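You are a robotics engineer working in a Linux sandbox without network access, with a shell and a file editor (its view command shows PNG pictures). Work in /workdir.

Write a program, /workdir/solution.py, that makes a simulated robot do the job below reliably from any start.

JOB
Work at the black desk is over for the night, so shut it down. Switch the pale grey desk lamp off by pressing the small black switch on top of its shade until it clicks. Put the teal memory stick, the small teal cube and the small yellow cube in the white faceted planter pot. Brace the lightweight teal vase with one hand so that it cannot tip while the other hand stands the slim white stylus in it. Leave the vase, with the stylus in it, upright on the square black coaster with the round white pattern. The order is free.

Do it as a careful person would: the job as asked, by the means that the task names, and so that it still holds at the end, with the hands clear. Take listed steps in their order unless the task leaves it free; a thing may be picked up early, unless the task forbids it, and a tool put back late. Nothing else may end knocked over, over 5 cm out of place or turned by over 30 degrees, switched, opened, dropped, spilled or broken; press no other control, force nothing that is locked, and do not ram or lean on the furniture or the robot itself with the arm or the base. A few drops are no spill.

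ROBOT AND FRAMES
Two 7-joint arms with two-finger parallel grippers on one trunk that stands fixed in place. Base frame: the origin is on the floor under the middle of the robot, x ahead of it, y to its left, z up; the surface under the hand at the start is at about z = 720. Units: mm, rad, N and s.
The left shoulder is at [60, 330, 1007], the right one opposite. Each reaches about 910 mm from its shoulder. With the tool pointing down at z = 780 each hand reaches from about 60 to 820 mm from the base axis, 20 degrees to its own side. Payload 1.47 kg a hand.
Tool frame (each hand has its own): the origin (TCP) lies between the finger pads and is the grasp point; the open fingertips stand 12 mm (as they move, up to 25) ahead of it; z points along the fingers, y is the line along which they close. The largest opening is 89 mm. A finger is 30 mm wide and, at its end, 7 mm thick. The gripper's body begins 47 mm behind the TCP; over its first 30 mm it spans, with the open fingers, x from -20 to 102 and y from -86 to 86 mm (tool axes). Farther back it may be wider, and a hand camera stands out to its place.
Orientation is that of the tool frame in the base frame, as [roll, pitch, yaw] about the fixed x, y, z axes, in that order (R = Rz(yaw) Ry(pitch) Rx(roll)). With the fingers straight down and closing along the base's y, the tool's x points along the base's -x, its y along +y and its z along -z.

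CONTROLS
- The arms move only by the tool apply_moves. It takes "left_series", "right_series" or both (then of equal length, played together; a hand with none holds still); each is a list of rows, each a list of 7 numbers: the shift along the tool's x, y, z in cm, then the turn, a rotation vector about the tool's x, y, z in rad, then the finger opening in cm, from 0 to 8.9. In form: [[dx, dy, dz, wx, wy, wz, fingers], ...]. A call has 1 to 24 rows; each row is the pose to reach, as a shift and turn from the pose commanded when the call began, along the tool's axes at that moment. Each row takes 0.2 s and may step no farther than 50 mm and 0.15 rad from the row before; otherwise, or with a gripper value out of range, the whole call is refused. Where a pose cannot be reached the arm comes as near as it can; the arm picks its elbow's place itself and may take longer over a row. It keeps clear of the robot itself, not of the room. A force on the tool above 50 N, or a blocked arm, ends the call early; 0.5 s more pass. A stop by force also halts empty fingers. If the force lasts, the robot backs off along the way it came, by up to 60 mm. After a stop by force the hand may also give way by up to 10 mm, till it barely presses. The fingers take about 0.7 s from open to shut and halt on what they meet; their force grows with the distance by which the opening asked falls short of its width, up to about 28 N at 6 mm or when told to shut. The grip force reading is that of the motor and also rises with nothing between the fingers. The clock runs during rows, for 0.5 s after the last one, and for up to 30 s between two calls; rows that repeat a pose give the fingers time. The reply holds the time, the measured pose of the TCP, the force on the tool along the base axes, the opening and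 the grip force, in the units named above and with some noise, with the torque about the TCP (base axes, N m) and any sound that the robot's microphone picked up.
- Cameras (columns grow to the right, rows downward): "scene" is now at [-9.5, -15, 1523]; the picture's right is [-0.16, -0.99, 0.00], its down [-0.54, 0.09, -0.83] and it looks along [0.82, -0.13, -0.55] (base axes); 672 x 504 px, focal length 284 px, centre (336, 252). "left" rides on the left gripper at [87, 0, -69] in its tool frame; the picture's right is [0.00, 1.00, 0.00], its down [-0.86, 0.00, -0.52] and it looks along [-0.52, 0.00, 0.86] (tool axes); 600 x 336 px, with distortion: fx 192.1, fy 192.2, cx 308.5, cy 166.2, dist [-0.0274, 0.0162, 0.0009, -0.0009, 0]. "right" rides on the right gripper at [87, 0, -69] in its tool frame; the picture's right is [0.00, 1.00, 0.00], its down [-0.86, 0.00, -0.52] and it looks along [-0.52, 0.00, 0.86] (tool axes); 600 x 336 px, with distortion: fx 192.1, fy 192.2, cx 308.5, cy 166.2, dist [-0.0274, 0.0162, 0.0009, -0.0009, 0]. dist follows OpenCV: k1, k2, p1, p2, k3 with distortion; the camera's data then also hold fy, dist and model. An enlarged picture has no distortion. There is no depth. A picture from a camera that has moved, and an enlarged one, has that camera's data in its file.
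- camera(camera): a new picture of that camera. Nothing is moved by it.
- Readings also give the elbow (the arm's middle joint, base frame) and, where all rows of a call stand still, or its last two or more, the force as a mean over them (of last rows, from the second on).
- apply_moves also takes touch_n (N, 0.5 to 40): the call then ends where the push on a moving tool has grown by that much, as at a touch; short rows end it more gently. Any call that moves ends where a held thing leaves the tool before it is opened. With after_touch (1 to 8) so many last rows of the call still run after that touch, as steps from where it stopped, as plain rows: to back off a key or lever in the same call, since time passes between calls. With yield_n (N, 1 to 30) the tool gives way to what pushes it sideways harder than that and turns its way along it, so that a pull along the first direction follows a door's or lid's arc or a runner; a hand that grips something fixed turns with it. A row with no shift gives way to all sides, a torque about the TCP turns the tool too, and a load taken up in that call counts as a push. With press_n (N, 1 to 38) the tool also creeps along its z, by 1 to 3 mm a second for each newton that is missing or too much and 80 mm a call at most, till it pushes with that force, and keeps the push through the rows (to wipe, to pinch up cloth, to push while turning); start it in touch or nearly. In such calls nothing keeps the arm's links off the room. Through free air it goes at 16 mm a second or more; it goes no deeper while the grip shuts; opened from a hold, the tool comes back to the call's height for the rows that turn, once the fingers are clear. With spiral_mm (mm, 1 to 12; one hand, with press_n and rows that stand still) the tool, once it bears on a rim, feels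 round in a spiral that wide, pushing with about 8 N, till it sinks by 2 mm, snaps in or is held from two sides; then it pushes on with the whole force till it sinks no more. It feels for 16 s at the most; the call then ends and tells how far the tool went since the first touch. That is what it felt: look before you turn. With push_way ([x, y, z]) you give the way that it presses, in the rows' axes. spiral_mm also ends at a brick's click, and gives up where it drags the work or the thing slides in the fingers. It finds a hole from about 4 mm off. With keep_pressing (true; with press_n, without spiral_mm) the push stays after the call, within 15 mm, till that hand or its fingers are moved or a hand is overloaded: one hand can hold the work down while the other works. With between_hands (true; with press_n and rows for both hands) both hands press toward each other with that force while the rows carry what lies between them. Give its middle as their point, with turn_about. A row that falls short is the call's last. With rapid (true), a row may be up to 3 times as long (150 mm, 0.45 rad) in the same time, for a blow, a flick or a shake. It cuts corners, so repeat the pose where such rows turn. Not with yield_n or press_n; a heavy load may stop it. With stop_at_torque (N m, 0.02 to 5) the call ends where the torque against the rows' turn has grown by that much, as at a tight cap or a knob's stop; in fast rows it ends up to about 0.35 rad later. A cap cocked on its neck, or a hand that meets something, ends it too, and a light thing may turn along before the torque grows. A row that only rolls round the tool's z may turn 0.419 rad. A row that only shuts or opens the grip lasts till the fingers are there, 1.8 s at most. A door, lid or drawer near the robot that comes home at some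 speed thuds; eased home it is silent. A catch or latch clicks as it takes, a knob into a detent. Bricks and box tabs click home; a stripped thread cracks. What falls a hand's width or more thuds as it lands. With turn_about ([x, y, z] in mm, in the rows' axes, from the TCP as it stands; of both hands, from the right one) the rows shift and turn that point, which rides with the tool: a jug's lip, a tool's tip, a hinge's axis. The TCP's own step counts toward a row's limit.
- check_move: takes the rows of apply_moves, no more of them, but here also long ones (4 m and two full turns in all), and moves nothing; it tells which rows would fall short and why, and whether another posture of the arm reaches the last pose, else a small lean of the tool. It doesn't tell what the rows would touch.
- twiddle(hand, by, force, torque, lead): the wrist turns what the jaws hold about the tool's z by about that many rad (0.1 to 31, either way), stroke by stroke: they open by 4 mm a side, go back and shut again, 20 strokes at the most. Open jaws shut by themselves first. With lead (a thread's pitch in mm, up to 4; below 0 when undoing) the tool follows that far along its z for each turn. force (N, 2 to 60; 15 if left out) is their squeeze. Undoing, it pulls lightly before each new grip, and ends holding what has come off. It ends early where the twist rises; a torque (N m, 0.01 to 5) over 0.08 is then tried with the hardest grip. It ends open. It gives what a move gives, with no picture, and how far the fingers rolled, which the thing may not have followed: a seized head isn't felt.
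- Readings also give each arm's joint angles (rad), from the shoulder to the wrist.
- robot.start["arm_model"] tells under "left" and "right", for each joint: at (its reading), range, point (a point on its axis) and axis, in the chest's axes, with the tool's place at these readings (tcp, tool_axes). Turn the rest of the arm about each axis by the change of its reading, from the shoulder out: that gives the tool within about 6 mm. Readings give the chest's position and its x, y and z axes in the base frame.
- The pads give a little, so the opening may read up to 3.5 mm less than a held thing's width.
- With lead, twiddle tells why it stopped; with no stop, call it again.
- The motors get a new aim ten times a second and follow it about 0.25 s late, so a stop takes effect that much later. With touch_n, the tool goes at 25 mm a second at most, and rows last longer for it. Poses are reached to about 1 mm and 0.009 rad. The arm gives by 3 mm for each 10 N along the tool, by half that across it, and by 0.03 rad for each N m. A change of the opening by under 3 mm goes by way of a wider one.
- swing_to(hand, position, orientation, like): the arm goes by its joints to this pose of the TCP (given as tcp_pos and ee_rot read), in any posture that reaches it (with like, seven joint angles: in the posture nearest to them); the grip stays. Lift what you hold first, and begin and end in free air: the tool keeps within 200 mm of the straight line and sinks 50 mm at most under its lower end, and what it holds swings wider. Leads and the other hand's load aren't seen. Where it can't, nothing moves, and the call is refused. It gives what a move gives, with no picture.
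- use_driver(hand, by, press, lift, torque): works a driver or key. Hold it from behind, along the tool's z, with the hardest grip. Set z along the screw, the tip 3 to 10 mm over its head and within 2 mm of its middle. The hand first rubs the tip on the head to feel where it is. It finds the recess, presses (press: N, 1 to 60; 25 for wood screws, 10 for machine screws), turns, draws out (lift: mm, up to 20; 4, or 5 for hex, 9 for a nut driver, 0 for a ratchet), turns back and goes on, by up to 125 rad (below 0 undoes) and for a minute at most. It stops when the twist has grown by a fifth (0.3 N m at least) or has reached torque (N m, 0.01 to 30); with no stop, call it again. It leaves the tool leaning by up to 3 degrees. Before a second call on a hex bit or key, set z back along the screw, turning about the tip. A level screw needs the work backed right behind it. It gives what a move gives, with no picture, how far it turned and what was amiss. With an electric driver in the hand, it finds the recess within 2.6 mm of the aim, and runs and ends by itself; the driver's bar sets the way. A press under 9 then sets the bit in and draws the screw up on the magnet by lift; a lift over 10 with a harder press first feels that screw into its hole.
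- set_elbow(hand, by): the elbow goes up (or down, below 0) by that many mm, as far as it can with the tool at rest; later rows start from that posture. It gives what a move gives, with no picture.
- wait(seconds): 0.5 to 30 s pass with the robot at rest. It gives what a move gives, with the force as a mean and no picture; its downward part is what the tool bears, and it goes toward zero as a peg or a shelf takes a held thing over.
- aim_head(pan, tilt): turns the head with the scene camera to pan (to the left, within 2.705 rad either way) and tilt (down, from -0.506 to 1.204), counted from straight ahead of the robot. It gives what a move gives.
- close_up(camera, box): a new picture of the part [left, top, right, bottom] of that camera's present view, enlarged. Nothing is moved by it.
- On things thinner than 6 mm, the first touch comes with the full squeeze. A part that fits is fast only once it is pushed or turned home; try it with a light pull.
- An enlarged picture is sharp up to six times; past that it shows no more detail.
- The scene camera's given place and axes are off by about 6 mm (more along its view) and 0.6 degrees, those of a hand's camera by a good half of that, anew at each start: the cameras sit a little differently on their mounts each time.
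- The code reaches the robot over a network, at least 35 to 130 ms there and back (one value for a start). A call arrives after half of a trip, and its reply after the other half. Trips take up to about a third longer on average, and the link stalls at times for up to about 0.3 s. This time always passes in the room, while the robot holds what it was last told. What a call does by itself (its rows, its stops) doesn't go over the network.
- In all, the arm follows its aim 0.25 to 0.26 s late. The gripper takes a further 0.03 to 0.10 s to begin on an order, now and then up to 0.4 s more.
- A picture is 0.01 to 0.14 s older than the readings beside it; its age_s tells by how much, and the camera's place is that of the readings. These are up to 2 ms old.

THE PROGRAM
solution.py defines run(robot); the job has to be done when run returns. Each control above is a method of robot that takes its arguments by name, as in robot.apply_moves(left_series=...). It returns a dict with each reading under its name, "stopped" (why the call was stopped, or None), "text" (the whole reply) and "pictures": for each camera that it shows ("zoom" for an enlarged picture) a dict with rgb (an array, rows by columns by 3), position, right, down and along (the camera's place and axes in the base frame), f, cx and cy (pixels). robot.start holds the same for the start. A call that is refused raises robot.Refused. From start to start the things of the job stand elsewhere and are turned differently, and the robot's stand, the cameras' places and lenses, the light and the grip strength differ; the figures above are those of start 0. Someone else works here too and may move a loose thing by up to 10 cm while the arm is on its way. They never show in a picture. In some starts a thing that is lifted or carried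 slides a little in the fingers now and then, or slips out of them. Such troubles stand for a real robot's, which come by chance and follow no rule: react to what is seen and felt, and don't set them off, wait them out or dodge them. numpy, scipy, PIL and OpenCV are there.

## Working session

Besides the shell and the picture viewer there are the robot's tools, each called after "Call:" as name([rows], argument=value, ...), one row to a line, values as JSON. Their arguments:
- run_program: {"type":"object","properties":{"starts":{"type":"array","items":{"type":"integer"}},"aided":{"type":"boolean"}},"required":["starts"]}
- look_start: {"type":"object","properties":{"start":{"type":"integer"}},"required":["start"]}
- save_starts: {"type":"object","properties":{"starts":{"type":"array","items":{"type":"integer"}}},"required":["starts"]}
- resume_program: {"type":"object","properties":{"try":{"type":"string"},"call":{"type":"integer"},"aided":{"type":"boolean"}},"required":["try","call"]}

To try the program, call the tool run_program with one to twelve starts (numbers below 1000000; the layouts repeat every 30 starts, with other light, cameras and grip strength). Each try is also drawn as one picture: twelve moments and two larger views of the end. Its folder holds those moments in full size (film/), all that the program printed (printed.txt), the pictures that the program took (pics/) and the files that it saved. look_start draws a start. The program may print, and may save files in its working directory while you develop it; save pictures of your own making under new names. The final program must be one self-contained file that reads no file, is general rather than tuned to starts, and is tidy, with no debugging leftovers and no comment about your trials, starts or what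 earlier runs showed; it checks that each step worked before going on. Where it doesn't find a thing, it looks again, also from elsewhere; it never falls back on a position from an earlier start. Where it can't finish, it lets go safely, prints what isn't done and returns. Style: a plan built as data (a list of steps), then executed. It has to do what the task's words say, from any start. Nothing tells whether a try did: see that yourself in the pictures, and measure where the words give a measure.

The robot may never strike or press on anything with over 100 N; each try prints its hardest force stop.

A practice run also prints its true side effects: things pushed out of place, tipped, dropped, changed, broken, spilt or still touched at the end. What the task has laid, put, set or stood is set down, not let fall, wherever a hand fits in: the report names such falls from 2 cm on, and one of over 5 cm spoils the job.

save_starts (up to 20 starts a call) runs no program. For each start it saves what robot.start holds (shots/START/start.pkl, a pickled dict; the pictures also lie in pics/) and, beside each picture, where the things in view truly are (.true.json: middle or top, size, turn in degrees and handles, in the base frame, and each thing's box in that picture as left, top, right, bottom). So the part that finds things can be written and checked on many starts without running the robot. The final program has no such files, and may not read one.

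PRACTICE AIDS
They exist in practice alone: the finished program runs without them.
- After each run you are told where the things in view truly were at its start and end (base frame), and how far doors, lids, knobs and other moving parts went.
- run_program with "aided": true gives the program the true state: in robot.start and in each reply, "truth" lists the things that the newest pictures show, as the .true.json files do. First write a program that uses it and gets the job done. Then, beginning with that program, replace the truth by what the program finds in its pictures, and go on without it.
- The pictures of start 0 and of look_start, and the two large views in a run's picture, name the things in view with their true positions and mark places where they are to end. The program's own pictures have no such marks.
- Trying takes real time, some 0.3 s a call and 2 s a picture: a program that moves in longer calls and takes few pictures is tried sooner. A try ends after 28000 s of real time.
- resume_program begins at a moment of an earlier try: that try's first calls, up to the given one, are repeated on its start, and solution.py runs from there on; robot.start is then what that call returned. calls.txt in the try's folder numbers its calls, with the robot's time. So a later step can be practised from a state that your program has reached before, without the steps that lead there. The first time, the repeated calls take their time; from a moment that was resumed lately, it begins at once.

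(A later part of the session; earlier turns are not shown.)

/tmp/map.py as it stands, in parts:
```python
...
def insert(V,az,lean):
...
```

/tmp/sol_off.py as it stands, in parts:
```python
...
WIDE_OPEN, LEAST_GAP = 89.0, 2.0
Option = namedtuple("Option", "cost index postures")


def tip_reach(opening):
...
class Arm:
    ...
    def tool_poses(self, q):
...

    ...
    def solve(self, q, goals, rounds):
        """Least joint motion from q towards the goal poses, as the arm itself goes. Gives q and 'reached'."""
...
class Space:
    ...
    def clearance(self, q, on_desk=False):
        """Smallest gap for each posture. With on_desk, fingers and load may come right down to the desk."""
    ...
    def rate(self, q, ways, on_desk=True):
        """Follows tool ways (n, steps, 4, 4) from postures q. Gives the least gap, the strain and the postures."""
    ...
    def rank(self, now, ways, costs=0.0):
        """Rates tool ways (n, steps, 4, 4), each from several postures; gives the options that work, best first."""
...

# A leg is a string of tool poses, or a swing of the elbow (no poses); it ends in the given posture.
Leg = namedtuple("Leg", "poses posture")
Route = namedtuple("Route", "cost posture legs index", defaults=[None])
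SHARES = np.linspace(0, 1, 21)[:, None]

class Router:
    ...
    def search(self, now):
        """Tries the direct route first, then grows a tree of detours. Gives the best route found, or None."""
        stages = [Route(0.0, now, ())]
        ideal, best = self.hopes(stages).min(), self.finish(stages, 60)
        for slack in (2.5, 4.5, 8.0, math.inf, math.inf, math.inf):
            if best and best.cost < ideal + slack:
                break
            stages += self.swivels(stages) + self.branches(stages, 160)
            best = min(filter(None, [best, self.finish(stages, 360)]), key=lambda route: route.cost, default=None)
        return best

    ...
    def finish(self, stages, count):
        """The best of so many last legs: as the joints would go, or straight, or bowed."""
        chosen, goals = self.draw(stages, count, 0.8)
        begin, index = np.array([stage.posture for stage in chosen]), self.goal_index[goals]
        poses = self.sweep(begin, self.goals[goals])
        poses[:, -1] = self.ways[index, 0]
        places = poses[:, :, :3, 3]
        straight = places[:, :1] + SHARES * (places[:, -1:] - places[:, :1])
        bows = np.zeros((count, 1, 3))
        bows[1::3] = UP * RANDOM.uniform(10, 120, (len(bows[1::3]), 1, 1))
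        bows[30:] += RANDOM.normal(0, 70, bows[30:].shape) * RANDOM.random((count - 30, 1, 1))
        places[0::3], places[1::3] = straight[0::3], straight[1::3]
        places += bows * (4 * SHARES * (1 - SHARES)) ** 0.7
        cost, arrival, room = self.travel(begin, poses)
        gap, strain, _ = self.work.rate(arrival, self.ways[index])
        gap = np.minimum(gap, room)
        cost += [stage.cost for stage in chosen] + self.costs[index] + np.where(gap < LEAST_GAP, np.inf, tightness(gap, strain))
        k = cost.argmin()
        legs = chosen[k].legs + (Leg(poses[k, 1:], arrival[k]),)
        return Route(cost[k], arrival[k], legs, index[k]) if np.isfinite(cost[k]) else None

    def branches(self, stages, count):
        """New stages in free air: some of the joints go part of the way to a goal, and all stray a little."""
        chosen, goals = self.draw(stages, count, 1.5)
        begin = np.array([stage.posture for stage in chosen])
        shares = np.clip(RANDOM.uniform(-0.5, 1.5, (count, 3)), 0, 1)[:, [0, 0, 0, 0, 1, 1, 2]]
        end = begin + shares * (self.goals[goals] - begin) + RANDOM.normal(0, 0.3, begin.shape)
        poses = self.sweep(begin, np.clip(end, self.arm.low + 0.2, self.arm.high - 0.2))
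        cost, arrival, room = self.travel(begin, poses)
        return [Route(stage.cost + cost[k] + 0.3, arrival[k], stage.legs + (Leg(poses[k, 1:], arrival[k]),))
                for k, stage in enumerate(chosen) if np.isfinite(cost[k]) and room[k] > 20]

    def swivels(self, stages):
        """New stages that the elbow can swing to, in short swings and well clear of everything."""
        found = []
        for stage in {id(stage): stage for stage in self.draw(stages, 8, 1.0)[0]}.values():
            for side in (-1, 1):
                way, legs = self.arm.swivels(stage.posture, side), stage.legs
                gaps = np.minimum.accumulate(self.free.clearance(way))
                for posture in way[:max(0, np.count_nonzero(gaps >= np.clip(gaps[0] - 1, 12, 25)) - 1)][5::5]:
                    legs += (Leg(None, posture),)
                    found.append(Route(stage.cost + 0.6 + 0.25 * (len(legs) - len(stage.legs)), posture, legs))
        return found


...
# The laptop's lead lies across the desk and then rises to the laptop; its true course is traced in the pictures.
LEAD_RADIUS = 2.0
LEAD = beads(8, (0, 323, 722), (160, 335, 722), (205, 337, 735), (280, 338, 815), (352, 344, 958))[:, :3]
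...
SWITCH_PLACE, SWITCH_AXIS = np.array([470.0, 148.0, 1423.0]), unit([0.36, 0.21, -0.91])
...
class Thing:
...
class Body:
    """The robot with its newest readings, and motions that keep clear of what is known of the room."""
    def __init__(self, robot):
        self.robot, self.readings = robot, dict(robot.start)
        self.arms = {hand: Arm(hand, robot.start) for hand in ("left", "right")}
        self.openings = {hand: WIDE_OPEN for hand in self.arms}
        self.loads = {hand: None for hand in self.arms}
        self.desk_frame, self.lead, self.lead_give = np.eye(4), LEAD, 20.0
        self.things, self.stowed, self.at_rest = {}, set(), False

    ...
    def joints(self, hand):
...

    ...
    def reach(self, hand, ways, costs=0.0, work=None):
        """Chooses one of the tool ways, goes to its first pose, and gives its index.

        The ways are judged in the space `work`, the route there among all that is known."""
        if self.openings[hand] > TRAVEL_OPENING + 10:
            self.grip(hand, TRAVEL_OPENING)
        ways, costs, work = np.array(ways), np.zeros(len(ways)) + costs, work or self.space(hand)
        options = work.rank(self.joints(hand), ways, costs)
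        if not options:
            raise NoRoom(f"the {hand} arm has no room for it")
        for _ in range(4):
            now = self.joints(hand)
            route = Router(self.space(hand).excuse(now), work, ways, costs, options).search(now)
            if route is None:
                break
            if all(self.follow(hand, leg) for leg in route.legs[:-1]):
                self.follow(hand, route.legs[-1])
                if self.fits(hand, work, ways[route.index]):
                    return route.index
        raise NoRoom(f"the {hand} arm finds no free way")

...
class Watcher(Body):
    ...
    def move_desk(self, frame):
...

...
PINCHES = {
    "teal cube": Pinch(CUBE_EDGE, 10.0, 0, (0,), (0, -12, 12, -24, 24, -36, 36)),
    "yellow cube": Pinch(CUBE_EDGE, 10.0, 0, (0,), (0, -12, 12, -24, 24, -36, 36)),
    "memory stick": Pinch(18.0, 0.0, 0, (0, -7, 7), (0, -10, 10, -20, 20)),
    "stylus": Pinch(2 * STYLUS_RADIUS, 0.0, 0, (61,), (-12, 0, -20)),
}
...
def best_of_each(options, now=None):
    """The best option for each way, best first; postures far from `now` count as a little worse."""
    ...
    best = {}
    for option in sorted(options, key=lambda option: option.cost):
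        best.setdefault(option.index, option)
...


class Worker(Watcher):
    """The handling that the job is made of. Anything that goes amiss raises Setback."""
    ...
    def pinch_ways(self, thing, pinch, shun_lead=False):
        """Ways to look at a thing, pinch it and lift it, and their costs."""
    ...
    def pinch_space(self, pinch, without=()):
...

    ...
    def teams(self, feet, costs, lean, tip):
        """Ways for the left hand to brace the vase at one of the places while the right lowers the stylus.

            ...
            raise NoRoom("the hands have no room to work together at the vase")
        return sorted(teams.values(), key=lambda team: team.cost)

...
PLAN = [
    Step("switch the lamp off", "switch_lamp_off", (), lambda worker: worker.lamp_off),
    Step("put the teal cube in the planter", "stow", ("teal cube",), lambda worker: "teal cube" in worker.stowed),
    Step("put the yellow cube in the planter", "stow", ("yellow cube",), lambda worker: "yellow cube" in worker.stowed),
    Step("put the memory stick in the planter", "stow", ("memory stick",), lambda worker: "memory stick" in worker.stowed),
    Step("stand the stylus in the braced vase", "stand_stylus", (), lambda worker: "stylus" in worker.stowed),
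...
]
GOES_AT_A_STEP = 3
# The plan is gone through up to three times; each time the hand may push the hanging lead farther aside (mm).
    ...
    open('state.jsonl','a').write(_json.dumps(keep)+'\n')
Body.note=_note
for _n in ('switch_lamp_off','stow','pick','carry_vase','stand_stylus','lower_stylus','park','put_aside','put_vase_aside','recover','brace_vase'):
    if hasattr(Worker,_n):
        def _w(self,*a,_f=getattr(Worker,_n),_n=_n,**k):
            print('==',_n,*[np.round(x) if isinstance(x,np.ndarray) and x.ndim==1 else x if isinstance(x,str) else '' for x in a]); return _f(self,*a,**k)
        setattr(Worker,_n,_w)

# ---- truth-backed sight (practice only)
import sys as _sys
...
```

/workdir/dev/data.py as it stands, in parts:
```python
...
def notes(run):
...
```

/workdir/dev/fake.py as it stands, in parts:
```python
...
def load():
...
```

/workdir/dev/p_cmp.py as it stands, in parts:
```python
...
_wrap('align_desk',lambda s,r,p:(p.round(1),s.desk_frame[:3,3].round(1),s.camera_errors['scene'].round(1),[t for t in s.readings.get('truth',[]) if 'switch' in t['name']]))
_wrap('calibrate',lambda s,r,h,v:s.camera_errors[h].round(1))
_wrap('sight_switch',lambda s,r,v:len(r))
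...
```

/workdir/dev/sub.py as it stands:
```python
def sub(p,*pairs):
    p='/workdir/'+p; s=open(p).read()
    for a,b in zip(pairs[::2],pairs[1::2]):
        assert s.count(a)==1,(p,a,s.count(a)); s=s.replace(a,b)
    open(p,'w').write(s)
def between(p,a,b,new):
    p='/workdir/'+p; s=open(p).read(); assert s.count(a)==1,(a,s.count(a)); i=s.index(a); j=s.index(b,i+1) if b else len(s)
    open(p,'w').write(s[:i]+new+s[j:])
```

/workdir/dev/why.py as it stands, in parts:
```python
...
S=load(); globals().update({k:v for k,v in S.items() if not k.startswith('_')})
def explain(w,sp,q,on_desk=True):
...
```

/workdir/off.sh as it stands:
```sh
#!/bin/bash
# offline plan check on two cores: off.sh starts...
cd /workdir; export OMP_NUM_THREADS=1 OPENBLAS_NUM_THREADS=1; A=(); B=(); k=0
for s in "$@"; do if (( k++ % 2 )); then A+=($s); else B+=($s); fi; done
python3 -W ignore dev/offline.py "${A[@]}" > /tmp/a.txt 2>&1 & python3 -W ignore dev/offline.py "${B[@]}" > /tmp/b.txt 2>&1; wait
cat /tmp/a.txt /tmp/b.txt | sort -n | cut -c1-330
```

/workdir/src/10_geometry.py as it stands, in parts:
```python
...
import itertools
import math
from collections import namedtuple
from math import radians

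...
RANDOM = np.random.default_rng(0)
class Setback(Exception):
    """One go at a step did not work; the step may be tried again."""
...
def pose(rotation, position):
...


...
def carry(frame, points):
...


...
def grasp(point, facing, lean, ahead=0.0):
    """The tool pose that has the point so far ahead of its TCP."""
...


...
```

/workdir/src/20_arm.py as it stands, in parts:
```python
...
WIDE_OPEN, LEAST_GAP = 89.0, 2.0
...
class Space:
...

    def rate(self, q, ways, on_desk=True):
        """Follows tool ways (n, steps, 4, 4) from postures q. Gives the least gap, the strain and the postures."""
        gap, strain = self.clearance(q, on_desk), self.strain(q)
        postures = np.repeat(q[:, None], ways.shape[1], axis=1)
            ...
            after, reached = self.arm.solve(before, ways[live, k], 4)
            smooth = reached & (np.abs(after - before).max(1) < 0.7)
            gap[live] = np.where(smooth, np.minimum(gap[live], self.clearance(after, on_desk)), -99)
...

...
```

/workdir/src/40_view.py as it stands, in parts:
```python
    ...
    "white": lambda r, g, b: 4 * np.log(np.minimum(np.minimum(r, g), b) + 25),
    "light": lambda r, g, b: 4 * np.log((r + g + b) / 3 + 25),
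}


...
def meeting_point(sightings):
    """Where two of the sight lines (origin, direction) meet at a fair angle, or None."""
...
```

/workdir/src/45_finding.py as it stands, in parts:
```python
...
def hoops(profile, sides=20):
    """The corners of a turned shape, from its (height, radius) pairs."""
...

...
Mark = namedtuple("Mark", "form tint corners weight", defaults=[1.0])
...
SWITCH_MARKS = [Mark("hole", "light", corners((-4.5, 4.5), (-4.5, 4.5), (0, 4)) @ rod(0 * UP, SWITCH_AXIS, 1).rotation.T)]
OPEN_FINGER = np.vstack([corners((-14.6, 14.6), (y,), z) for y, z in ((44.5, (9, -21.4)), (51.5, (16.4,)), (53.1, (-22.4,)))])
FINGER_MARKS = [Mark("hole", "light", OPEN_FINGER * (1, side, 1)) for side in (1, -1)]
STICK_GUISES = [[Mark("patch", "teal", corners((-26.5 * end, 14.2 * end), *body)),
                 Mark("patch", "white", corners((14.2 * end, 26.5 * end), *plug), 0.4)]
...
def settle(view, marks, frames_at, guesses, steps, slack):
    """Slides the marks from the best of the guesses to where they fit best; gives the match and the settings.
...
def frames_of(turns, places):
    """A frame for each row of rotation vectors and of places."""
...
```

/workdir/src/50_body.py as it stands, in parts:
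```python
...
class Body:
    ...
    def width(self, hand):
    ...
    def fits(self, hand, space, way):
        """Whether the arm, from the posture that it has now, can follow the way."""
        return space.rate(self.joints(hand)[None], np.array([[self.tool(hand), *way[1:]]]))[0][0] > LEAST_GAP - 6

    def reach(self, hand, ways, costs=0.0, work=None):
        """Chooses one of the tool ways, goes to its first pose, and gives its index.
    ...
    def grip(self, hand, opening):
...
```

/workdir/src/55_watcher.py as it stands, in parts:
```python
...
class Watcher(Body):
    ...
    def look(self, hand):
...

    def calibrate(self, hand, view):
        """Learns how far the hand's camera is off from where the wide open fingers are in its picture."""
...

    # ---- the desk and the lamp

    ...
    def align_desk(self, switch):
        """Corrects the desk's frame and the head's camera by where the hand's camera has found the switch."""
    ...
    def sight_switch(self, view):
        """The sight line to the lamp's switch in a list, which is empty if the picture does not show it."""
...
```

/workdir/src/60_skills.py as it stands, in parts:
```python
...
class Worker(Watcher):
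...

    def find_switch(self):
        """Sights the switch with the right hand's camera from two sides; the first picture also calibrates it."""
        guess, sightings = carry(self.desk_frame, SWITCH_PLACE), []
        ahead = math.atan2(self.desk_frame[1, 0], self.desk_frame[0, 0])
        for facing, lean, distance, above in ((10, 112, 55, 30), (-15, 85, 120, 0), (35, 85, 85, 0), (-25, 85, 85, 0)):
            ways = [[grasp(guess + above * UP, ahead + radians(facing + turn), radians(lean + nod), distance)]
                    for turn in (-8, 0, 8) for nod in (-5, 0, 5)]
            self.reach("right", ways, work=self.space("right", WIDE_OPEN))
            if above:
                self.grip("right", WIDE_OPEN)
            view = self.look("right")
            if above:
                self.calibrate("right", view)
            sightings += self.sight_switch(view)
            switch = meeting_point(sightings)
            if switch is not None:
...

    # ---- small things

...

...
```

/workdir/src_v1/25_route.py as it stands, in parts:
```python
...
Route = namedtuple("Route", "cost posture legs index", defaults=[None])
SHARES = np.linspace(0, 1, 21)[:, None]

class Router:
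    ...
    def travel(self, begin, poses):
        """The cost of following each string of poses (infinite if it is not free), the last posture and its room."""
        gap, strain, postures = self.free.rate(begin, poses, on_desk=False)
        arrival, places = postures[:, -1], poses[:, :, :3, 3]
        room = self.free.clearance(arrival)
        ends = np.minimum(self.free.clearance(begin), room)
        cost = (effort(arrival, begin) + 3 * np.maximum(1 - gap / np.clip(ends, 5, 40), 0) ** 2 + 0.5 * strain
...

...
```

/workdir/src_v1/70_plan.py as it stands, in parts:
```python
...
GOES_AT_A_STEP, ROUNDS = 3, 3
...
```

```bash
cd /workdir && sed -n 74,80p runs/011_start0/calls.txt | cut -c1-400; cat > /tmp/r1.py <<'EOF'
import sys; sys.path.insert(0,'/workdir/dev')
from data import *
os.environ['SOL']='/tmp/plain.py'; os.system('cat /workdir/src/*.py > /tmp/plain.py')
import why; S=why.S; globals().update({k:v for k,v in S.items() if k[0]!='_'})
n=[n for n in notes('011_start0') if n['what'][:3]==['glance','right','stylus']][0]
class R: start=pickle.load(open('/workdir/shots/0/start.pkl','rb'))
w=Worker(R); w.readings.update({k:v for k,v in n.items() if k.startswith(('left','right'))}); w.move_desk(np.array(n['desk']))
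w.things={k:Thing(k,v[:3],v[3]) for k,v in n['things'].items()}; w.things['stylus']=Thing('stylus',(406,-230,720),radians(81))
w.openings['right']=26
p=PINCHES['stylus']; ways,costs=w.pinch_ways(w.things['stylus'],p,True); sp=w.pinch_space(p); ways=np.array(ways)
q=np.array([1.9,0.5,-1.9,2.7,0.9,0.9,1.0]); print(sp.arm.low,sp.arm.high)
for k,way in enumerate(ways):
    if math.dist(way[0,:3,3],(395,-312,821))<25:
        q1,_=sp.arm.solve(q[None],way[0],20); g,s,P=sp.rate(q1,way[None]); print(k,way[0,:3,3].round(),g,s)
        for x in P[0]: print('   ',x.round(2),why.explain(w,sp,x))
for o in sp.rank(q,ways,costs)[:12]: print(round(o.cost,1),o.index,o.postures[0].round(1),o.postures[2].round(1),why.explain(w,sp,o.postures[2]))
EOF
python3 /tmp/r1.py
```

```text
74 153.2 s apply_moves
75 155.8 s apply_moves
76 161.1 s apply_moves
77 163.8 s apply_moves
78 166.2 s apply_moves
79 168.7 s apply_moves
80 172.4 s apply_moves
[-3.05433 -2.02458 -3.05433 -0.05236 -3.05433 -1.65806 -3.05433] [3.05433 2.05949 3.05433 3.15905 3.05433 3.10669 3.05433]
3 [ 393. -311.  821.] [48.65454102] [0.]
    [ 1.91  0.49 -1.92  2.67  0.94  0.88  0.98] (49, 'bench', 7)
    [ 1.68  0.3  -1.6   2.69  0.95  0.64  0.98] (58, 'bench', 7)
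    [ 1.3   0.28 -1.17  2.67  1.04  0.53  0.92] (61, 'desk', 7)
    [ 1.35  0.25 -1.22  2.68  0.99  0.53  0.96] (64, 'bench', 7)
    [ 1.92  0.14 -1.84  2.71  0.72  0.53  1.17] (64, 'bench', 7)
4 [ 396. -290.  820.] [67.29998779] [0.]
    [ 1.95  0.64 -1.78  2.63  0.87  0.88  1.2 ] (82, 'trunk', 3)
    [ 1.76  0.55 -1.51  2.65  0.94  0.7   1.17] (83, 'bench', 7)
    [ 1.56  0.53 -1.28  2.64  1.03  0.6   1.11] (67, 'desk', 7)
    [ 1.6   0.52 -1.33  2.64  1.    0.61  1.13] (73, 'desk', 7)
    [ 1.79  0.5  -1.55  2.66  0.88  0.68  1.21] (83, 'bench', 7)
5 [ 391. -324.  819.] [-99.] [0.]
    [ 1.85  0.37 -1.99  2.67  0.95  0.9   0.85] (29, 'bench', 7)
    [ 1.64  0.08 -1.68  2.7   0.86  0.58  0.92] (44, 'bench', 7)
    [ 1.92 -0.23 -1.99  2.74  0.46  0.31  1.21] (48, 'desk', 7)
    [ 1.92 -0.23 -1.99  2.74  0.46  0.31  1.21] (48, 'desk', 7)
    [ 1.92 -0.23 -1.99  2.74  0.46  0.31  1.21] (48, 'desk', 7)
0.0 3 [ 0.6 -0.2 -0.6  2.7  0.1  0.6  1.6] [ 0.8  0.1 -0.7  2.7  0.8  0.4  1.1] (61, 'desk', 7)
0.0 3 [ 0.3 -0.2 -0.4  2.7  0.3  0.6  1.5] [ 0.4  0.1 -0.3  2.7  0.7  0.4  1.1] (61, 'desk', 7)
0.0 3 [-0.6 -0.2  0.6  2.7  0.5  0.7  1.3] [-0.6  0.1  0.6  2.7  0.5  0.3  1.3] (61, 'desk', 7)
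0.0 3 [ 1.9  0.5 -1.9  2.7  0.9  0.9  1. ] [ 1.3  0.3 -1.1  2.7  1.   0.5  0.9] (61, 'desk', 7)
0.0 3 [ 1.9  0.5 -1.9  2.7  0.9  0.9  1. ] [ 1.3  0.3 -1.2  2.7  1.   0.5  0.9] (61, 'desk', 7)
0.0 3 [-1.4 -0.8  1.3  2.6  1.2  1.1  0.8] [-1.6 -0.8  1.7  2.6  1.4  1.   0.7] (33, 'self', -1)
0.0 3 [ 0.2 -0.2 -0.2  2.7  0.3  0.6  1.4] [ 0.3  0.1 -0.2  2.7  0.7  0.4  1.2] (61, 'desk', 7)
0.0 3 [-0.8 -0.3  0.8  2.7  0.6  0.7  1.2] [-0.8  0.1  0.9  2.7  0.4  0.3  1.4] (59, 'self', -1)
0.0 3 [-2.5  0.2  2.4  2.7  0.1  0.6  1.6] [-2.2 -0.1  2.4  2.7  0.8  0.4  1.1] (51, 'self', -1)
0.0 3 [-1.4 -0.8  1.3  2.6  1.1  1.1  0.8] [-1.6 -0.7  1.7  2.6  1.4  0.9  0.7] (32, 'self', -1)
0.0 3 [-0.3 -0.2  0.3  2.7  0.4  0.6  1.3] [-0.2  0.1  0.3  2.7  0.6  0.3  1.2] (61, 'desk', 7)
0.0 3 [-0.2 -0.2  0.2  2.7  0.4  0.6  1.4] [-0.2  0.1  0.2  2.7  0.6  0.3  1.2] (61, 'desk', 7)
```

```bash
cd /workdir && python3 - <<'EOF'
import sys; sys.path.insert(0,'/workdir/dev')
from sub import *
sub('src/40_view.py','''    "light": lambda r, g, b: 4 * np.log((r + g + b) / 3 + 25),
''','''    "light": lambda r, g, b: 4 * np.log((r + g + b) / 3 + 25),
    "black": lambda r, g, b: -6 * np.log((r + g + b) / 3 + 5),
''')
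between('src/45_finding.py','OPEN_FINGER =','STICK_GUISES','''# The sunk screws at the pivots of the wide open fingers, in the tool frame.
FINGER_SCREWS = [Mark("patch", "black", hoops([(0, 4.8)], 16)[:, ::-1] + (13.3, y, -33.7)) for y in (-56.1, 56.1)]
''')
between('src/55_watcher.py','    def calibrate','    # ---- the desk and the lamp','''    def calibrate(self, hand):
        """Learns how far the hand's camera is off from where its picture shows the fingers' screws."""
        if self.width(hand) < WIDE_OPEN - 1:
            self.grip(hand, WIDE_OPEN)
        view, tool = self.look(hand), self.tool(hand)
        guesses = np.mgrid[-9:10:1.5, -9:10:1.5, -12:13:2].reshape(3, -1).T @ view.axes @ tool[:3, :3]
        score, shift = settle(view, FINGER_SCREWS, lambda shifts: tool @ frames_of(0 * shifts, shifts), guesses, (1, 1, 1), 1)
        if score > 0.85:
            self.camera_errors[hand] -= shift

''')
between('src/60_skills.py','    def find_switch','    # ---- small things','''    def find_switch(self):
        """Sights the switch with the right hand's camera from two sides."""
        guess, sightings = carry(self.desk_frame, SWITCH_PLACE), []
        ahead = math.atan2(self.desk_frame[1, 0], self.desk_frame[0, 0])
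        for facing, distance in ((-15, 120), (30, 85), (-25, 85), (10, 70)):
            self.reach("right", [[grasp(guess, ahead + radians(facing + turn), radians(lean), distance)]
                                 for turn in (-8, 0, 8) for lean in (80, 85, 90)])
            sightings += self.sight_switch(self.look("right"))
            switch = meeting_point(sightings)
            if switch is not None:
                self.align_desk(switch)
                return switch
        raise Setback("the lamp's switch is not to be seen")

''')
sub('src/20_arm.py','''    def rate(self, q, ways, on_desk=True):
        """Follows tool ways (n, steps, 4, 4) from postures q. Gives the least gap, the strain and the postures."""
''','''    def rate(self, q, ways, on_desk=True, leap=0.7):
        """Follows tool ways (n, steps, 4, 4) from postures q. Gives the least gap, the strain and the postures.

        A way fails where a joint would have to turn by more than `leap` in one step."""
''','max(1) < 0.7)','max(1) < leap)')
sub('src/50_body.py','np.array([[self.tool(hand), *way[1:]]]))[0][0]','np.array([[self.tool(hand), *way[1:]]]), leap=1.3)[0][0]')
sub('src/25_route.py','SHARES = np.linspace(0, 1, 21)','SHARES = np.linspace(0, 1, 41)',
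'''        """The cost of following each string of poses (infinite if it is not free), the last posture and its room."""
        gap, strain, postures = self.free.rate(begin, poses, on_desk=False)
''','''        """The cost of following each string of poses (infinite if it is not free), the last posture and its room.

        The best strings are followed again from slightly other postures, since the elbow's course can hang on that."""
        gap, strain, postures = self.free.rate(begin, poses[:, ::2], on_desk=False)
''')
EOF
grep -n "find_desk\|calibrate" src/*.py
```

```text
src/55_watcher.py:38:    def calibrate(self, hand):
src/55_watcher.py:62:    def find_desk(self):
src/70_plan.py:46:    if attempt(worker.find_desk):
```

```bash
cd /workdir && python3 - <<'EOF'
import sys; sys.path.insert(0,'/workdir/dev')
from sub import *
sub('src/25_route.py','''the last posture and its room.

        The best strings are followed again from slightly other postures, since the elbow's course can hang on that."""''','''the last posture and its room."""''',
'''        k = cost.argmin()
        legs = chosen[k].legs + (Leg(poses[k, 1:], arrival[k]),)
        return Route(cost[k], arrival[k], legs, index[k]) if np.isfinite(cost[k]) else None
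''','''        best = NO_ROUTE
        for k in np.argsort(cost)[:6]:
            if cost[k] + 0.3 < best.cost:
                legs = chosen[k].legs + (Leg(begin[k], poses[k, 1:], arrival[k]),)
                best = min(best, Route(cost[k] + self.doubt(legs), arrival[k], legs, index[k]), key=cost_of)
        return best

    def doubt(self, legs):
        """What legs cost more where the elbow's course hangs on trifles; infinite if it may then meet something."""
        begin, poses, arrival = map(np.array, zip(*[leg for leg in legs if leg.poses is not None] * 6))
        nudged, _ = self.arm.solve(begin + RANDOM.normal(0, 0.04, begin.shape), self.arm.tool_poses(begin), 4)
        gap, _, postures = self.free.rate(nudged, poses + RANDOM.normal(0, 2, (len(poses), 1, 4, 4)) * ONLY_SHIFTS, False)
        least = np.minimum(np.minimum(self.free.clearance(nudged), self.free.clearance(arrival)), 12) - 10
        return math.inf if (gap < least).any() else 3 * max(np.abs(postures[:, -1] - arrival).max() - 0.15, 0)
''',
'''# A leg is a string of tool poses, or a swing of the elbow (no poses); it ends in the given posture.
Leg = namedtuple("Leg", "poses posture")
Route = namedtuple("Route", "cost posture legs index", defaults=[None])
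''','''# A leg leads from one posture to another along a string of tool poses, or by a swing of the elbow (no poses).
Leg = namedtuple("Leg", "begin poses posture")
Route = namedtuple("Route", "cost posture legs index", defaults=[None])
NO_ROUTE = Route(math.inf, None, ())
ONLY_SHIFTS = pose(np.eye(3), np.ones(3)) - np.eye(4)
''',
'''Gives the best route found, or None."""''','''Gives the best route found."""''',
'if best and best.cost < ideal + slack','if best.cost < ideal + slack',
'best = min(filter(None, [best, self.finish(stages, 360)]), key=lambda route: route.cost, default=None)','best = min(best, self.finish(stages, 360), key=cost_of)',
'stage.legs + (Leg(poses[k, 1:], arrival[k]),))','stage.legs + (Leg(begin[k], poses[k, 1:], arrival[k]),))',
'legs += (Leg(None, posture),)','legs += (Leg(None, None, posture),)')
sub('src/20_arm.py','''Option = namedtuple("Option", "cost index postures")
''','''Option = namedtuple("Option", "cost index postures")
cost_of = operator.attrgetter("cost")
''')
sub('src/10_geometry.py','import math\n','import math\nimport operator\n')
sub('src/50_body.py','if route is None:','if route is NO_ROUTE:')
sub('src/60_skills.py','sorted(options, key=lambda option: option.cost)','sorted(options, key=cost_of)','sorted(teams.values(), key=lambda team: team.cost)','sorted(teams.values(), key=cost_of)')
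sub('src/55_watcher.py','''    def find_desk(self):
        """Finds the desk, looking round if need be, and leaves the head aimed at the work."""
''','''    def get_ready(self):
        self.calibrate("left")
        self.calibrate("right")
        self.find_desk()

    def find_desk(self):
        """Finds the desk, looking round if need be, and leaves the head aimed at the work."""
''')
between('src/70_plan.py','GOES_AT_A_STEP = 3',None,'''ROUNDS, GOES_AT_A_STEP = 3, 3


def attempt(action, *arguments):
    """Runs the action, and gives the setback that it met, if any."""
    try:
        action(*arguments)
    except Setback as setback:
        print(f"Setback: {setback}.")
        return setback
    return None


def carry_out(worker, step):
    """Has a few goes at a step. Where room is short, the hand may push the hanging lead a little farther aside."""
    worker.lead_give = LEAD_GIVE
    for _ in range(GOES_AT_A_STEP):
        if step.done(worker):
            return
        setback = attempt(getattr(worker, step.skill), *step.arguments)
        if isinstance(setback, NoRoom):
            worker.lead_give += LEAD_GIVE
        for _ in range(GOES_AT_A_STEP):
            setback = setback and attempt(worker.recover)


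def run(robot):
    worker = Worker(robot)
    if not attempt(worker.get_ready):
        for _ in range(ROUNDS):
            for step in PLAN:
                carry_out(worker, step)
    left_over = [step.words for step in PLAN if not step.done(worker)]
    print("Not done: " + "; ".join(left_over) + "." if left_over else "The desk is shut down.")
''')
sub('src/50_body.py','np.eye(4), LEAD, 20.0','np.eye(4), LEAD, LEAD_GIVE')
sub('src/30_room.py','LEAD_RADIUS = 2.0','LEAD_RADIUS, LEAD_GIVE = 2.0, 20.0')
sub('dev/p_cmp.py',"lambda s,r,h,v:s.camera","lambda s,r,h:s.camera")
sub('dev/p_log.py',"Body.note=_note\n","""Body.note=_note
_fol=Body.follow
def _follow(self,hand,leg):
    r=_fol(self,hand,leg); d=np.abs(self.joints(hand)-leg.posture).max()
    if d>.1: print('       posture off by %.2f'%d)
    return r
Body.follow=_follow
""")
EOF
./build.sh dev/p_log.py dev/p_truth.py && cp solution.py /tmp/sol_off.py && ./build.sh dev/p_log.py dev/p_cmp.py; time SOL=/tmp/sol_off.py ./off.sh 0 3 4 15 7 2
```

```text
1939 solution.py
1910 solution.py
0 ok sim 174 cpu 62 calls 115 swings 0 {'gap': 8.1, 'lead': 9.2, 'strain': 0.3} short 0 ['[ 510. -110.  720.]'] []
2 ok sim 151 cpu 31 calls 99 swings 0 {'gap': 13.7, 'lead': 0.2, 'strain': 0.1} short 0 [] []
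3 ok sim 154 cpu 57 calls 99 swings 0 {'gap': 15.4, 'lead': 12.2, 'strain': 0.6} short 0 [] []
4 ok sim 188 cpu 64 calls 117 swings 0 {'gap': 14.7, 'lead': -22.7, 'strain': 0.2} short 0 ['[335. -10. 720.]'] ['Setback: the right hand has no room to take the yellow cube.']
7 ok sim 191 cpu 37 calls 126 swings 1 {'gap': -5.0, 'lead': 14.1, 'strain': 0.5} short 0 ['[370. -10. 720.]', ''] []
15 ok sim 185 cpu 62 calls 116 swings 0 {'gap': 16.8, 'lead': 11.9, 'strain': 0.2} short 0 ['[335. -60. 720.]'] []
real	2m44.932s
user	5m6.272s
sys	0m2.124s
```

```bash
cd /workdir; (SOL=/tmp/sol_off.py nohup ./off.sh 1 5 6 $(seq 8 14) $(seq 16 29) $(seq 30 59) > /tmp/off_all.txt 2>&1 &)
```

```text
(no output)
```

Call:
run_program(starts=[31,7,4], aided=true)

```text
start 31: the program ran to its end; ended at 727 s after 275 calls; force stops 0; side effects: none; picture: runs/012_start31/film.png
truly, at the start (base frame, mm): memory stick middle [410.0, 7.0, 724.0], turned -169.0 degrees; printed planter middle [493.0, -87.0, 752.0], turned 86.0 degrees; test cube middle [296.0, 39.0, 731.0], turned 56.0 degrees; test cube middle [273.0, -181.0, 731.0], turned 144.0 degrees; printed vase middle [405.0, -209.0, 780.0], turned 83.0 degrees; stylus middle [296.0, -44.0, 724.0], turned -171.0 degrees; coaster middle [590.0, -160.0, 722.0], turned -90.0 degrees; nozzle box middle [348.0, -525.0, 1074.0], turned -86.0 degrees; masking tape roll middle [475.0, -565.0, 1080.0], turned -90.0 degrees; laptop middle [603.0, 206.0, 949.0], turned -102.0 degrees; laptop lid middle [708.0, 184.0, 1131.0], turned to 113.0 degrees (shut 0.0, open 130.0); filament printer print head middle [709.0, -545.0, 1331.0], slid to 0.2 (shut 0.0, open 200.0)
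truly, at the end (base frame, mm): memory stick middle [492.0, -88.0, 772.0], turned 19.0 degrees; printed planter middle [492.0, -87.0, 752.0], turned 86.0 degrees; test cube middle [492.0, -87.0, 757.0], turned 179.0 degrees; printed vase middle [591.0, -161.0, 784.0], turned 167.0 degrees; stylus middle [595.0, -159.0, 810.0], turned 4.0 degrees; coaster middle [590.0, -160.0, 722.0], turned -90.0 degrees; nozzle box middle [348.0, -525.0, 1074.0], turned -86.0 degrees; masking tape roll middle [475.0, -565.0, 1080.0], turned -90.0 degrees; laptop middle [603.0, 206.0, 949.0], turned -102.0 degrees; magnet clip middle [562.0, 312.0, 818.0], turned -102.0 degrees; mouse middle [412.0, 261.0, 745.0], turned -104.0 degrees; mouse pad middle [400.0, 213.0, 721.0], turned -101.0 degrees; magnet clip middle [524.0, 133.0, 818.0], turned -102.0 degrees; snack wrapper middle [360.0, 520.0, 723.0]; laptop lid middle [708.0, 184.0, 1131.0], turned to 113.0 degrees (shut 0.0, open 130.0); laptop stand middle [623.0, 202.0, 869.0], turned -102.0 degrees
truly, parts that move: laptop lid turns from 0 (shut) to 130 (open) degrees: 113 at the start, 113 to 113 on the way, 113 at the end; filament printer print head slides from 0 (shut) to 200 (open) mm: 0.2 at the start, 0.2 to 0.2 on the way, 0.2 at the end; desk lamp head turns from -25 (shut) to 30 (open) degrees: 28 at the start, 28 to 28 on the way, 28 at the end; desk lamp switch slides from 0 (shut) to 2 (open) mm: -0 at the start, -0 to -0 on the way, -0 at the end; desk lamp arm turns from -40 (shut) to 10 (open) degrees: -25 at the start, -25.1 to -25 on the way, -25.1 at the end; desk down button slides from 0 (shut) to 2 (open) mm: -0 at the start, -0 to -0 on the way, -0 at the end; desk up button slides from 0 (shut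) to 2 (open) mm: -0 at the start, -0 to -0 on the way, -0 at the end; powered speaker volume dial turns from 0 (shut) to 210 (open) degrees: 0 at the start, 0 to 0 on the way, 0 at the end
=[-0.23, -0.16, 2.64] w=80.9 q=[-0.4, -0.6, 1.8, 2.8, -0.4, 0.7, 2.4]  
  [264] t=708.6 (0+3s) apply r2 [283.0, -164.3, 805.5] F=[0.4, 0.3, -1.0] w=80.9 q=[-0.3, -0.6, 1.6, 2.8, -0.5, 0.7, 2.3]  
      MOVED stylus [289.0, -169.0, 806.0] -> [288.0, -169.0, 822.0]
  [265] t=710.4 (0+4s) apply r6 [398.2, -212.9, 804.3] F=[0.2, -0.5, -1.2] w=80.9 q=[-0.8, -0.7, 1.7, 2.8, -0.7, 0.4, 2.2]  
      MOVED stylus [288.0, -169.0, 822.0] -> [403.0, -217.0, 821.0]
  [266] t=711.8 (0+3s) apply r4 [472.8, -216.9, 806.8] F=[1.1, -0.3, -0.5] w=80.9 q=[-1.2, -0.8, 1.8, 2.6, -0.7, 0.2, 2.2]  
      MOVED stylus [403.0, -217.0, 821.0] -> [478.0, -221.0, 823.0]
  [267] camera right pic 62
       seek planter 0.27       seek coaster 0.91    >> glance coaster [589.0, -161.0] 0 err [-1.2, -0.6] -0
  [268] t=714.4 (1+5s) apply r4 [548.7, -177.2, 809.5] F=[-0.3, -0.8, -0.9] w=80.9 q=[-1.5, -0.8, 2.0, 2.3, -0.7, 0.3, 2.1]  
      MOVED stylus [478.0, -221.0, 824.0] -> [554.0, -176.0, 826.0]
  [269] t=715.3 (0+2s) apply r2 [587.5, -162.3, 810.8] F=[0.2, 0.0, -1.2] w=80.9 q=[-1.6, -0.8, 2.1, 2.2, -0.6, 0.4, 2.0]  
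      MOVED stylus [554.0, -176.0, 826.0] -> [593.0, -161.0, 827.0]
  [270] t=718.0 (0+7s) apply r13 [589.4, -159.1, 793.9] F=[-0.6, -0.3, 0.5] w=80.9 q=[-1.6, -0.9, 2.1, 2.1, -0.6, 0.3, 2.0] stopped in row 11 (right hand): the force on the tool changed by as much as was asked; the commanded pose now  
      MOVED stylus [593.0, -161.0, 827.0] -> [595.0, -159.0, 811.0]
  [271] t=718.9 (0+3s) apply r1 [589.3, -159.2, 793.8] F=[-0.19, 0.06, 0.07] w=88.6 q=[-1.6, -0.9, 2.1, 2.1, -0.6, 0.3, 2.0]  
  [272] t=721.5 (0+4s) apply r10 [544.5, -122.9, 857.9] F=[0.0, -0.5, -0.3] w=88.6 q=[-1.4, -0.7, 2.0, 2.2, -0.6, 0.5, 2.0]  
== park left
== park right
  [273] t=722.6 (0+2s) apply r1 [544.6, -123.0, 857.9] F=[-0.25, 0.01, 0.07] w=40.6 q=[-1.4, -0.7, 2.0, 2.2, -0.6, 0.5, 2.0]  
  [274] t=727.3 (1+8s) apply r15 [331.9, -330.2, 1232.0] F=[-0.3, 0.8, 0.3] w=39.9 q=[-1.3, -0.5, 1.1, 1.5, -0.1, 2.3, 2.1]  
  [275] close_up scene pic 63
       seek vase 0.88       seek planter 0.96       seek coaster 0.49       seek stylus 0.45       seek yellow cube 0.24       seek teal cube 0.42       seek memory stick 0.42    >> survey vase [592.0, -160.0] 0 err [1.5, 0.8] 0; planter [492.0, -86.0] -4 err [-0.1, 1.2] 0; coaster [589.0, -158.0] 0 err [-1.0, 2.2] 0 stowed ['memory stick', 'teal cube', 'yellow cube'] lead y [2.0, 1.0, 3.0, 1.0, 3.0, 3.0, 1.0]
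Not done: stand the stylus in the braced vase.

start 7: the program ran to its end; ended at 261 s after 118 calls; force stops 0; side effects: none; picture: runs/012_start7/film.png
truly, at the start (base frame, mm): memory stick middle [348.0, -22.0, 724.0], turned -22.0 degrees; printed planter middle [489.0, -149.0, 752.0], turned -162.0 degrees; test cube middle [355.0, -93.0, 731.0], turned -28.0 degrees; test cube middle [293.0, 71.0, 731.0], turned -56.0 degrees; printed vase middle [392.0, -244.0, 780.0], turned -124.0 degrees; stylus middle [450.0, 32.0, 724.0], turned 94.0 degrees; coaster middle [634.0, -33.0, 722.0], turned 170.0 degrees; nozzle box middle [398.0, -475.0, 1074.0], turned -86.0 degrees; masking tape roll middle [525.0, -515.0, 1080.0], turned -90.0 degrees; laptop middle [653.0, 256.0, 949.0], turned -102.0 degrees
truly, at the end (base frame, mm): memory stick middle [489.0, -150.0, 772.0], turned -81.0 degrees; printed planter middle [489.0, -149.0, 752.0], turned -162.0 degrees; test cube middle [490.0, -150.0, 757.0], turned -130.0 degrees; printed vase middle [637.0, -35.0, 784.0], turned -83.0 degrees; stylus middle [643.0, -36.0, 811.0], turned -5.0 degrees; coaster middle [634.0, -33.0, 722.0], turned 170.0 degrees; nozzle box middle [398.0, -475.0, 1074.0], turned -86.0 degrees; masking tape roll middle [525.0, -515.0, 1080.0], turned -90.0 degrees; desk up button middle [276.0, -164.0, 688.0], slid to -0.0 (shut 0.0, open 2.0); desk down button middle [276.0, -142.0, 688.0], slid to -0.0 (shut 0.0, open 2.0); laptop middle [653.0, 256.0, 949.0], turned -102.0 degrees
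truly, parts that move: desk lamp head turns from -25 (shut) to 30 (open) degrees: 28 at the start, 28 to 28 on the way, 28 at the end; filament printer print head slides from 0 (shut) to 200 (open) mm: 0.2 at the start, 0.2 to 0.2 on the way, 0.2 at the end; desk lamp arm turns from -40 (shut) to 10 (open) degrees: -25 at the start, -25.1 to -25 on the way, -25.1 at the end; desk lamp switch slides from 0 (shut) to 2 (open) mm: -0 at the start, -0 to -0 on the way, -0 at the end; desk down button slides from 0 (shut) to 2 (open) mm: -0 at the start, -0 to -0 on the way, -0 at the end; desk up button slides from 0 (shut) to 2 (open) mm: -0 at the start, -0 to -0 on the way, -0 at the end; powered speaker volume dial turns from 0 (shut) to 210 (open) degrees: 0 at the start, 0 to 0 on the way, 0 at the end; game console power button slides from 0 (shut) to 2 (open) mm: -0 at the start, -0 to -0 on the way, -0 at the end
 809.0] F=[0.1, 0.2, -0.8] w=88.8 q=[1.1, 0.3, -0.2, 2.5, -1.1, 1.2, 2.8]  
  [106] t=237.2 (0+2s) apply r4 [390.3, -239.6, 787.2] F=[0.4, 0.1, -0.2] w=88.8 q=[1.0, 0.4, -0.2, 2.5, -1.1, 1.2, 2.8]  
  [107] t=238.6 (0+5s) apply r1 [390.2, -240.5, 787.3] F=[-0.25, 0.35, 0.07] w=83.3 q=[1.0, 0.4, -0.2, 2.5, -1.1, 1.2, 2.8]  
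  [108] t=239.8 (0+4s) apply r3 [390.4, -240.8, 805.5] F=[0.6, -0.1, -1.5] w=83.3 q=[1.0, 0.3, -0.2, 2.5, -1.1, 1.2, 2.8]  
      MOVED stylus [392.0, -251.0, 807.0] -> [392.0, -251.0, 825.0]
  [109] t=242.1 (0+7s) apply r9 [362.9, -62.7, 804.9] F=[0.0, 0.0, -0.9] w=83.3 q=[1.2, 0.5, -0.0, 2.2, -1.0, 1.4, 2.7]  
      MOVED stylus [392.0, -251.0, 825.0] -> [368.0, -72.0, 824.0]
  [110] t=245.1 (0+6s) apply r8 [511.2, -34.0, 806.7] F=[0.4, 1.0, -0.9] w=83.3 q=[1.1, 0.6, -0.1, 2.0, -1.4, 1.1, 2.6]  
      MOVED stylus [368.0, -72.0, 824.0] -> [520.0, -40.0, 826.0]
  [111] camera right pic 25
       seek planter 0.83       seek coaster 0.07    >> glance coaster NOT SEEN
  [112] t=248.2 (1+8s) apply r6 [633.3, -33.0, 809.8] F=[-1.0, -1.3, -1.7] w=83.3 q=[0.9, 0.7, -0.2, 1.8, -1.6, 0.8, 2.5]  
      MOVED stylus [520.0, -40.0, 826.0] -> [644.0, -35.0, 829.0]
  [113] t=251.1 (0+16s) apply r13 [632.8, -33.9, 791.2] F=[-0.6, -0.7, 1.2] w=83.3 q=[0.9, 0.8, -0.2, 1.8, -1.7, 0.8, 2.5] stopped in row 12 (right hand): the force on the tool changed by as much as was asked; the commanded pose now  
      MOVED stylus [644.0, -35.0, 829.0] -> [643.0, -37.0, 811.0]
  [114] t=252.2 (0+4s) apply r1 [632.6, -33.7, 791.2] F=[0.29, 0.02, 0.46] w=88.4 q=[0.9, 0.7, -0.2, 1.8, -1.7, 0.8, 2.5]  
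  [115] t=254.8 (0+11s) apply r10 [571.5, -12.2, 841.6] F=[0.2, 0.3, 0.0] w=88.4 q=[1.0, 0.6, -0.2, 2.0, -1.6, 0.9, 2.5]  
== park left
== park right
  [116] t=255.9 (0+3s) apply r1 [571.6, -11.8, 841.9] F=[-0.04, -0.15, -0.22] w=40.3 q=[1.0, 0.6, -0.2, 2.0, -1.6, 0.9, 2.5]  
  [117] t=260.6 (2+7s) apply r13 [330.6, -329.1, 1050.7] F=[0.3, 0.2, -0.1] w=40.3 q=[0.9, -0.6, -0.3, 2.3, -0.6, 1.8, 2.4]  
  [118] close_up scene pic 26
       seek vase 0.91       seek planter 0.96       seek coaster 0.75       seek stylus 0.43       seek yellow cube 0.24       seek teal cube 0.43       seek memory stick 0.41    >> survey vase [641.0, -37.0] 0 err [4.3, -1.7] -0; planter [490.0, -149.0] 5 err [1.0, -0.4] -0; coaster [636.0, -34.0] 80 err [1.5, -0.7] -0 stowed ['memory stick', 'stylus', 'teal cube', 'yellow cube'] lead y [-0.0, 1.0, 1.0, 2.0, 7.0, 8.0, 2.0]
The desk is shut down.

start 4: the program ran to its end; ended at 643 s after 229 calls; force stops 0; side effects: none; picture: runs/012_start4/film.png
truly, at the start (base frame, mm): memory stick middle [314.0, -79.0, 724.0], turned -63.0 degrees; printed planter middle [563.0, -40.0, 752.0], turned -78.0 degrees; test cube middle [311.0, 88.0, 731.0], turned -170.0 degrees; test cube middle [599.0, 47.0, 731.0], turned -21.0 degrees; printed vase middle [467.0, -217.0, 780.0], turned -17.0 degrees; stylus middle [412.0, -65.0, 724.0], turned 92.0 degrees; coaster middle [672.0, 3.0, 722.0], turned 175.0 degrees; nozzle box middle [398.0, -475.0, 1074.0], turned -86.0 degrees; masking tape roll middle [525.0, -515.0, 1080.0], turned -90.0 degrees; laptop middle [653.0, 256.0, 949.0], turned -102.0 degrees
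truly, at the end (base frame, mm): memory stick middle [566.0, -40.0, 772.0], turned 0.0 degrees; printed planter middle [563.0, -40.0, 752.0], turned -78.0 degrees; test cube middle [561.0, -42.0, 757.0], turned -50.0 degrees; printed vase middle [673.0, 2.0, 784.0], turned 3.0 degrees; stylus middle [673.0, 3.0, 811.0], turned -136.0 degrees; coaster middle [672.0, 3.0, 722.0], turned 175.0 degrees; nozzle box middle [398.0, -475.0, 1074.0], turned -86.0 degrees; masking tape roll middle [525.0, -515.0, 1080.0], turned -90.0 degrees; mouse middle [462.0, 311.0, 745.0], turned -104.0 degrees; laptop middle [653.0, 256.0, 949.0], turned -102.0 degrees; mouse pad middle [450.0, 263.0, 721.0], turned -101.0 degrees; magnet clip middle [612.0, 362.0, 818.0], turned -102.0 degrees; magnet clip middle [574.0, 183.0, 818.0], turned -102.0 degrees; desk up button middle [276.0, -164.0, 688.0], slid to -0.0 (shut 0.0, open 2.0); desk down button middle [276.0, -142.0, 688.0], slid to -0.0 (shut 0.0, open 2.0); snack wrapper middle [410.0, 570.0, 723.0]
truly, parts that move: desk lamp head turns from -25 (shut) to 30 (open) degrees: 28 at the start, 28 to 28.2 on the way, 28.2 at the end; desk lamp arm turns from -40 (shut) to 10 (open) degrees: -25 at the start, -25 to -25 on the way, -25 at the end; filament printer print head slides from 0 (shut) to 200 (open) mm: 0.2 at the start, 0.2 to 0.2 on the way, 0.2 at the end; desk lamp switch slides from 0 (shut) to 2 (open) mm: -0 at the start, -0 to -0 on the way, -0 at the end; desk down button slides from 0 (shut) to 2 (open) mm: -0 at the start, -0 to -0 on the way, -0 at the end; desk up button slides from 0 (shut) to 2 (open) mm: -0 at the start, -0 to -0 on the way, -0 at the end; powered speaker volume dial turns from 0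 (shut) to 210 (open) degrees: 0 at the start, 0 to 0 on the way, 0 at the end; game console power button slides from 0 (shut) to 2 (open) mm: -0 at the start, -0 to -0 on the way, -0 at the end
tylus [677.0, 8.0, 811.0] -> [671.0, 1.0, 811.0]
  [221] t=610.1 (0+15s) apply r10 [616.7, -19.1, 855.7] F=[0.3, -0.5, -0.2] w=88.5 q=[0.3, 0.5, 0.2, 1.9, -2.5, 0.3, 2.5]  
      MOVED stylus [671.0, 1.0, 811.0] -> [673.0, 3.0, 811.0]
== park left
== park right
  [222] t=611.3 (0+7s) apply r1 [616.8, -18.9, 855.7] F=[-0.07, 0.18, 0.24] w=40.0 q=[0.3, 0.5, 0.2, 1.9, -2.5, 0.3, 2.5]  
  [223] t=617.1 (2+12s) apply r19 [333.4, -329.8, 1051.9] F=[-0.2, 0.1, 0.7] w=40.0 q=[0.4, -0.5, 0.0, 2.3, -0.5, 1.7, 2.2]  
  [224] close_up scene pic 60
       seek vase 0.89       seek planter 0.97       seek coaster 0.22       seek stylus 0.83       seek yellow cube 0.21       seek teal cube 0.41       seek memory stick 0.40    >> survey vase [680.0, -1.0] 0 err [6.8, -3.4] -0; planter [564.0, -44.0] 38 err [0.6, -4.4] -0; stylus [707.0, 51.0] 3 err [34.1, 48.2] -41 BAD stowed ['memory stick', 'teal cube', 'yellow cube'] lead y [-1.0, -2.0, -1.0, -1.0, 0.0, -0.0, -2.0]
== park left
== park right
  [225] close_up scene pic 61
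       seek vase 0.90       seek planter 0.97       seek coaster 0.24       seek stylus 0.84       seek yellow cube 0.21       seek teal cube 0.42       seek memory stick 0.41    >> survey vase [680.0, -1.0] 0 err [7.2, -3.4] -0; planter [564.0, -45.0] 38 err [0.6, -4.6] 0; stylus [707.0, 51.0] 3 err [33.8, 48.2] -41 BAD stowed ['memory stick', 'teal cube', 'yellow cube'] lead y [-2.0, -2.0, -1.0, -1.0, 0.0, -0.0, -2.0]
  [226] t=636.9 (10+15s) apply r14 [489.1, -55.9, 894.2] F=[-0.8, -0.3, -0.1] w=40.0 q=[0.6, 0.0, 0.0, 2.4, -1.0, 0.4, 1.5]  
  [227] camera right pic 62
       seek coaster 0.38    >> scan vase [680.0, -1.0] 0 err [7.2, -3.4] -0; planter [564.0, -45.0] 38 err [0.6, -4.6] 0; stylus [707.0, 51.0] 3 err [33.8, 48.2] -41 BAD; coaster [674.0, 3.0] 86 err [1.8, -0.3] -0
== park left
== park right
  [228] t=642.6 (3+9s) apply r14 [333.9, -333.4, 1048.2] F=[0.7, 0.6, -0.5] w=40.0 q=[0.4, -0.5, 0.0, 2.3, -0.5, 1.7, 2.2]  
  [229] close_up scene pic 63
       seek vase 0.89       seek planter 0.97       seek coaster 0.22       seek stylus 0.84       seek yellow cube 0.19       seek teal cube 0.42       seek memory stick 0.41    >> survey vase [680.0, -2.0] 0 err [6.8, -4.2] -0; planter [564.0, -45.0] 38 err [0.6, -4.6] 0; stylus [711.0, 51.0] 3 err [37.8, 48.5] -41 BAD stowed ['memory stick', 'teal cube', 'yellow cube'] lead y [-1.0, -2.0, -1.0, -1.0, 0.0, -0.0, -2.0]
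Not done: stand the stylus in the braced vase; leave the vase on the coaster.
```

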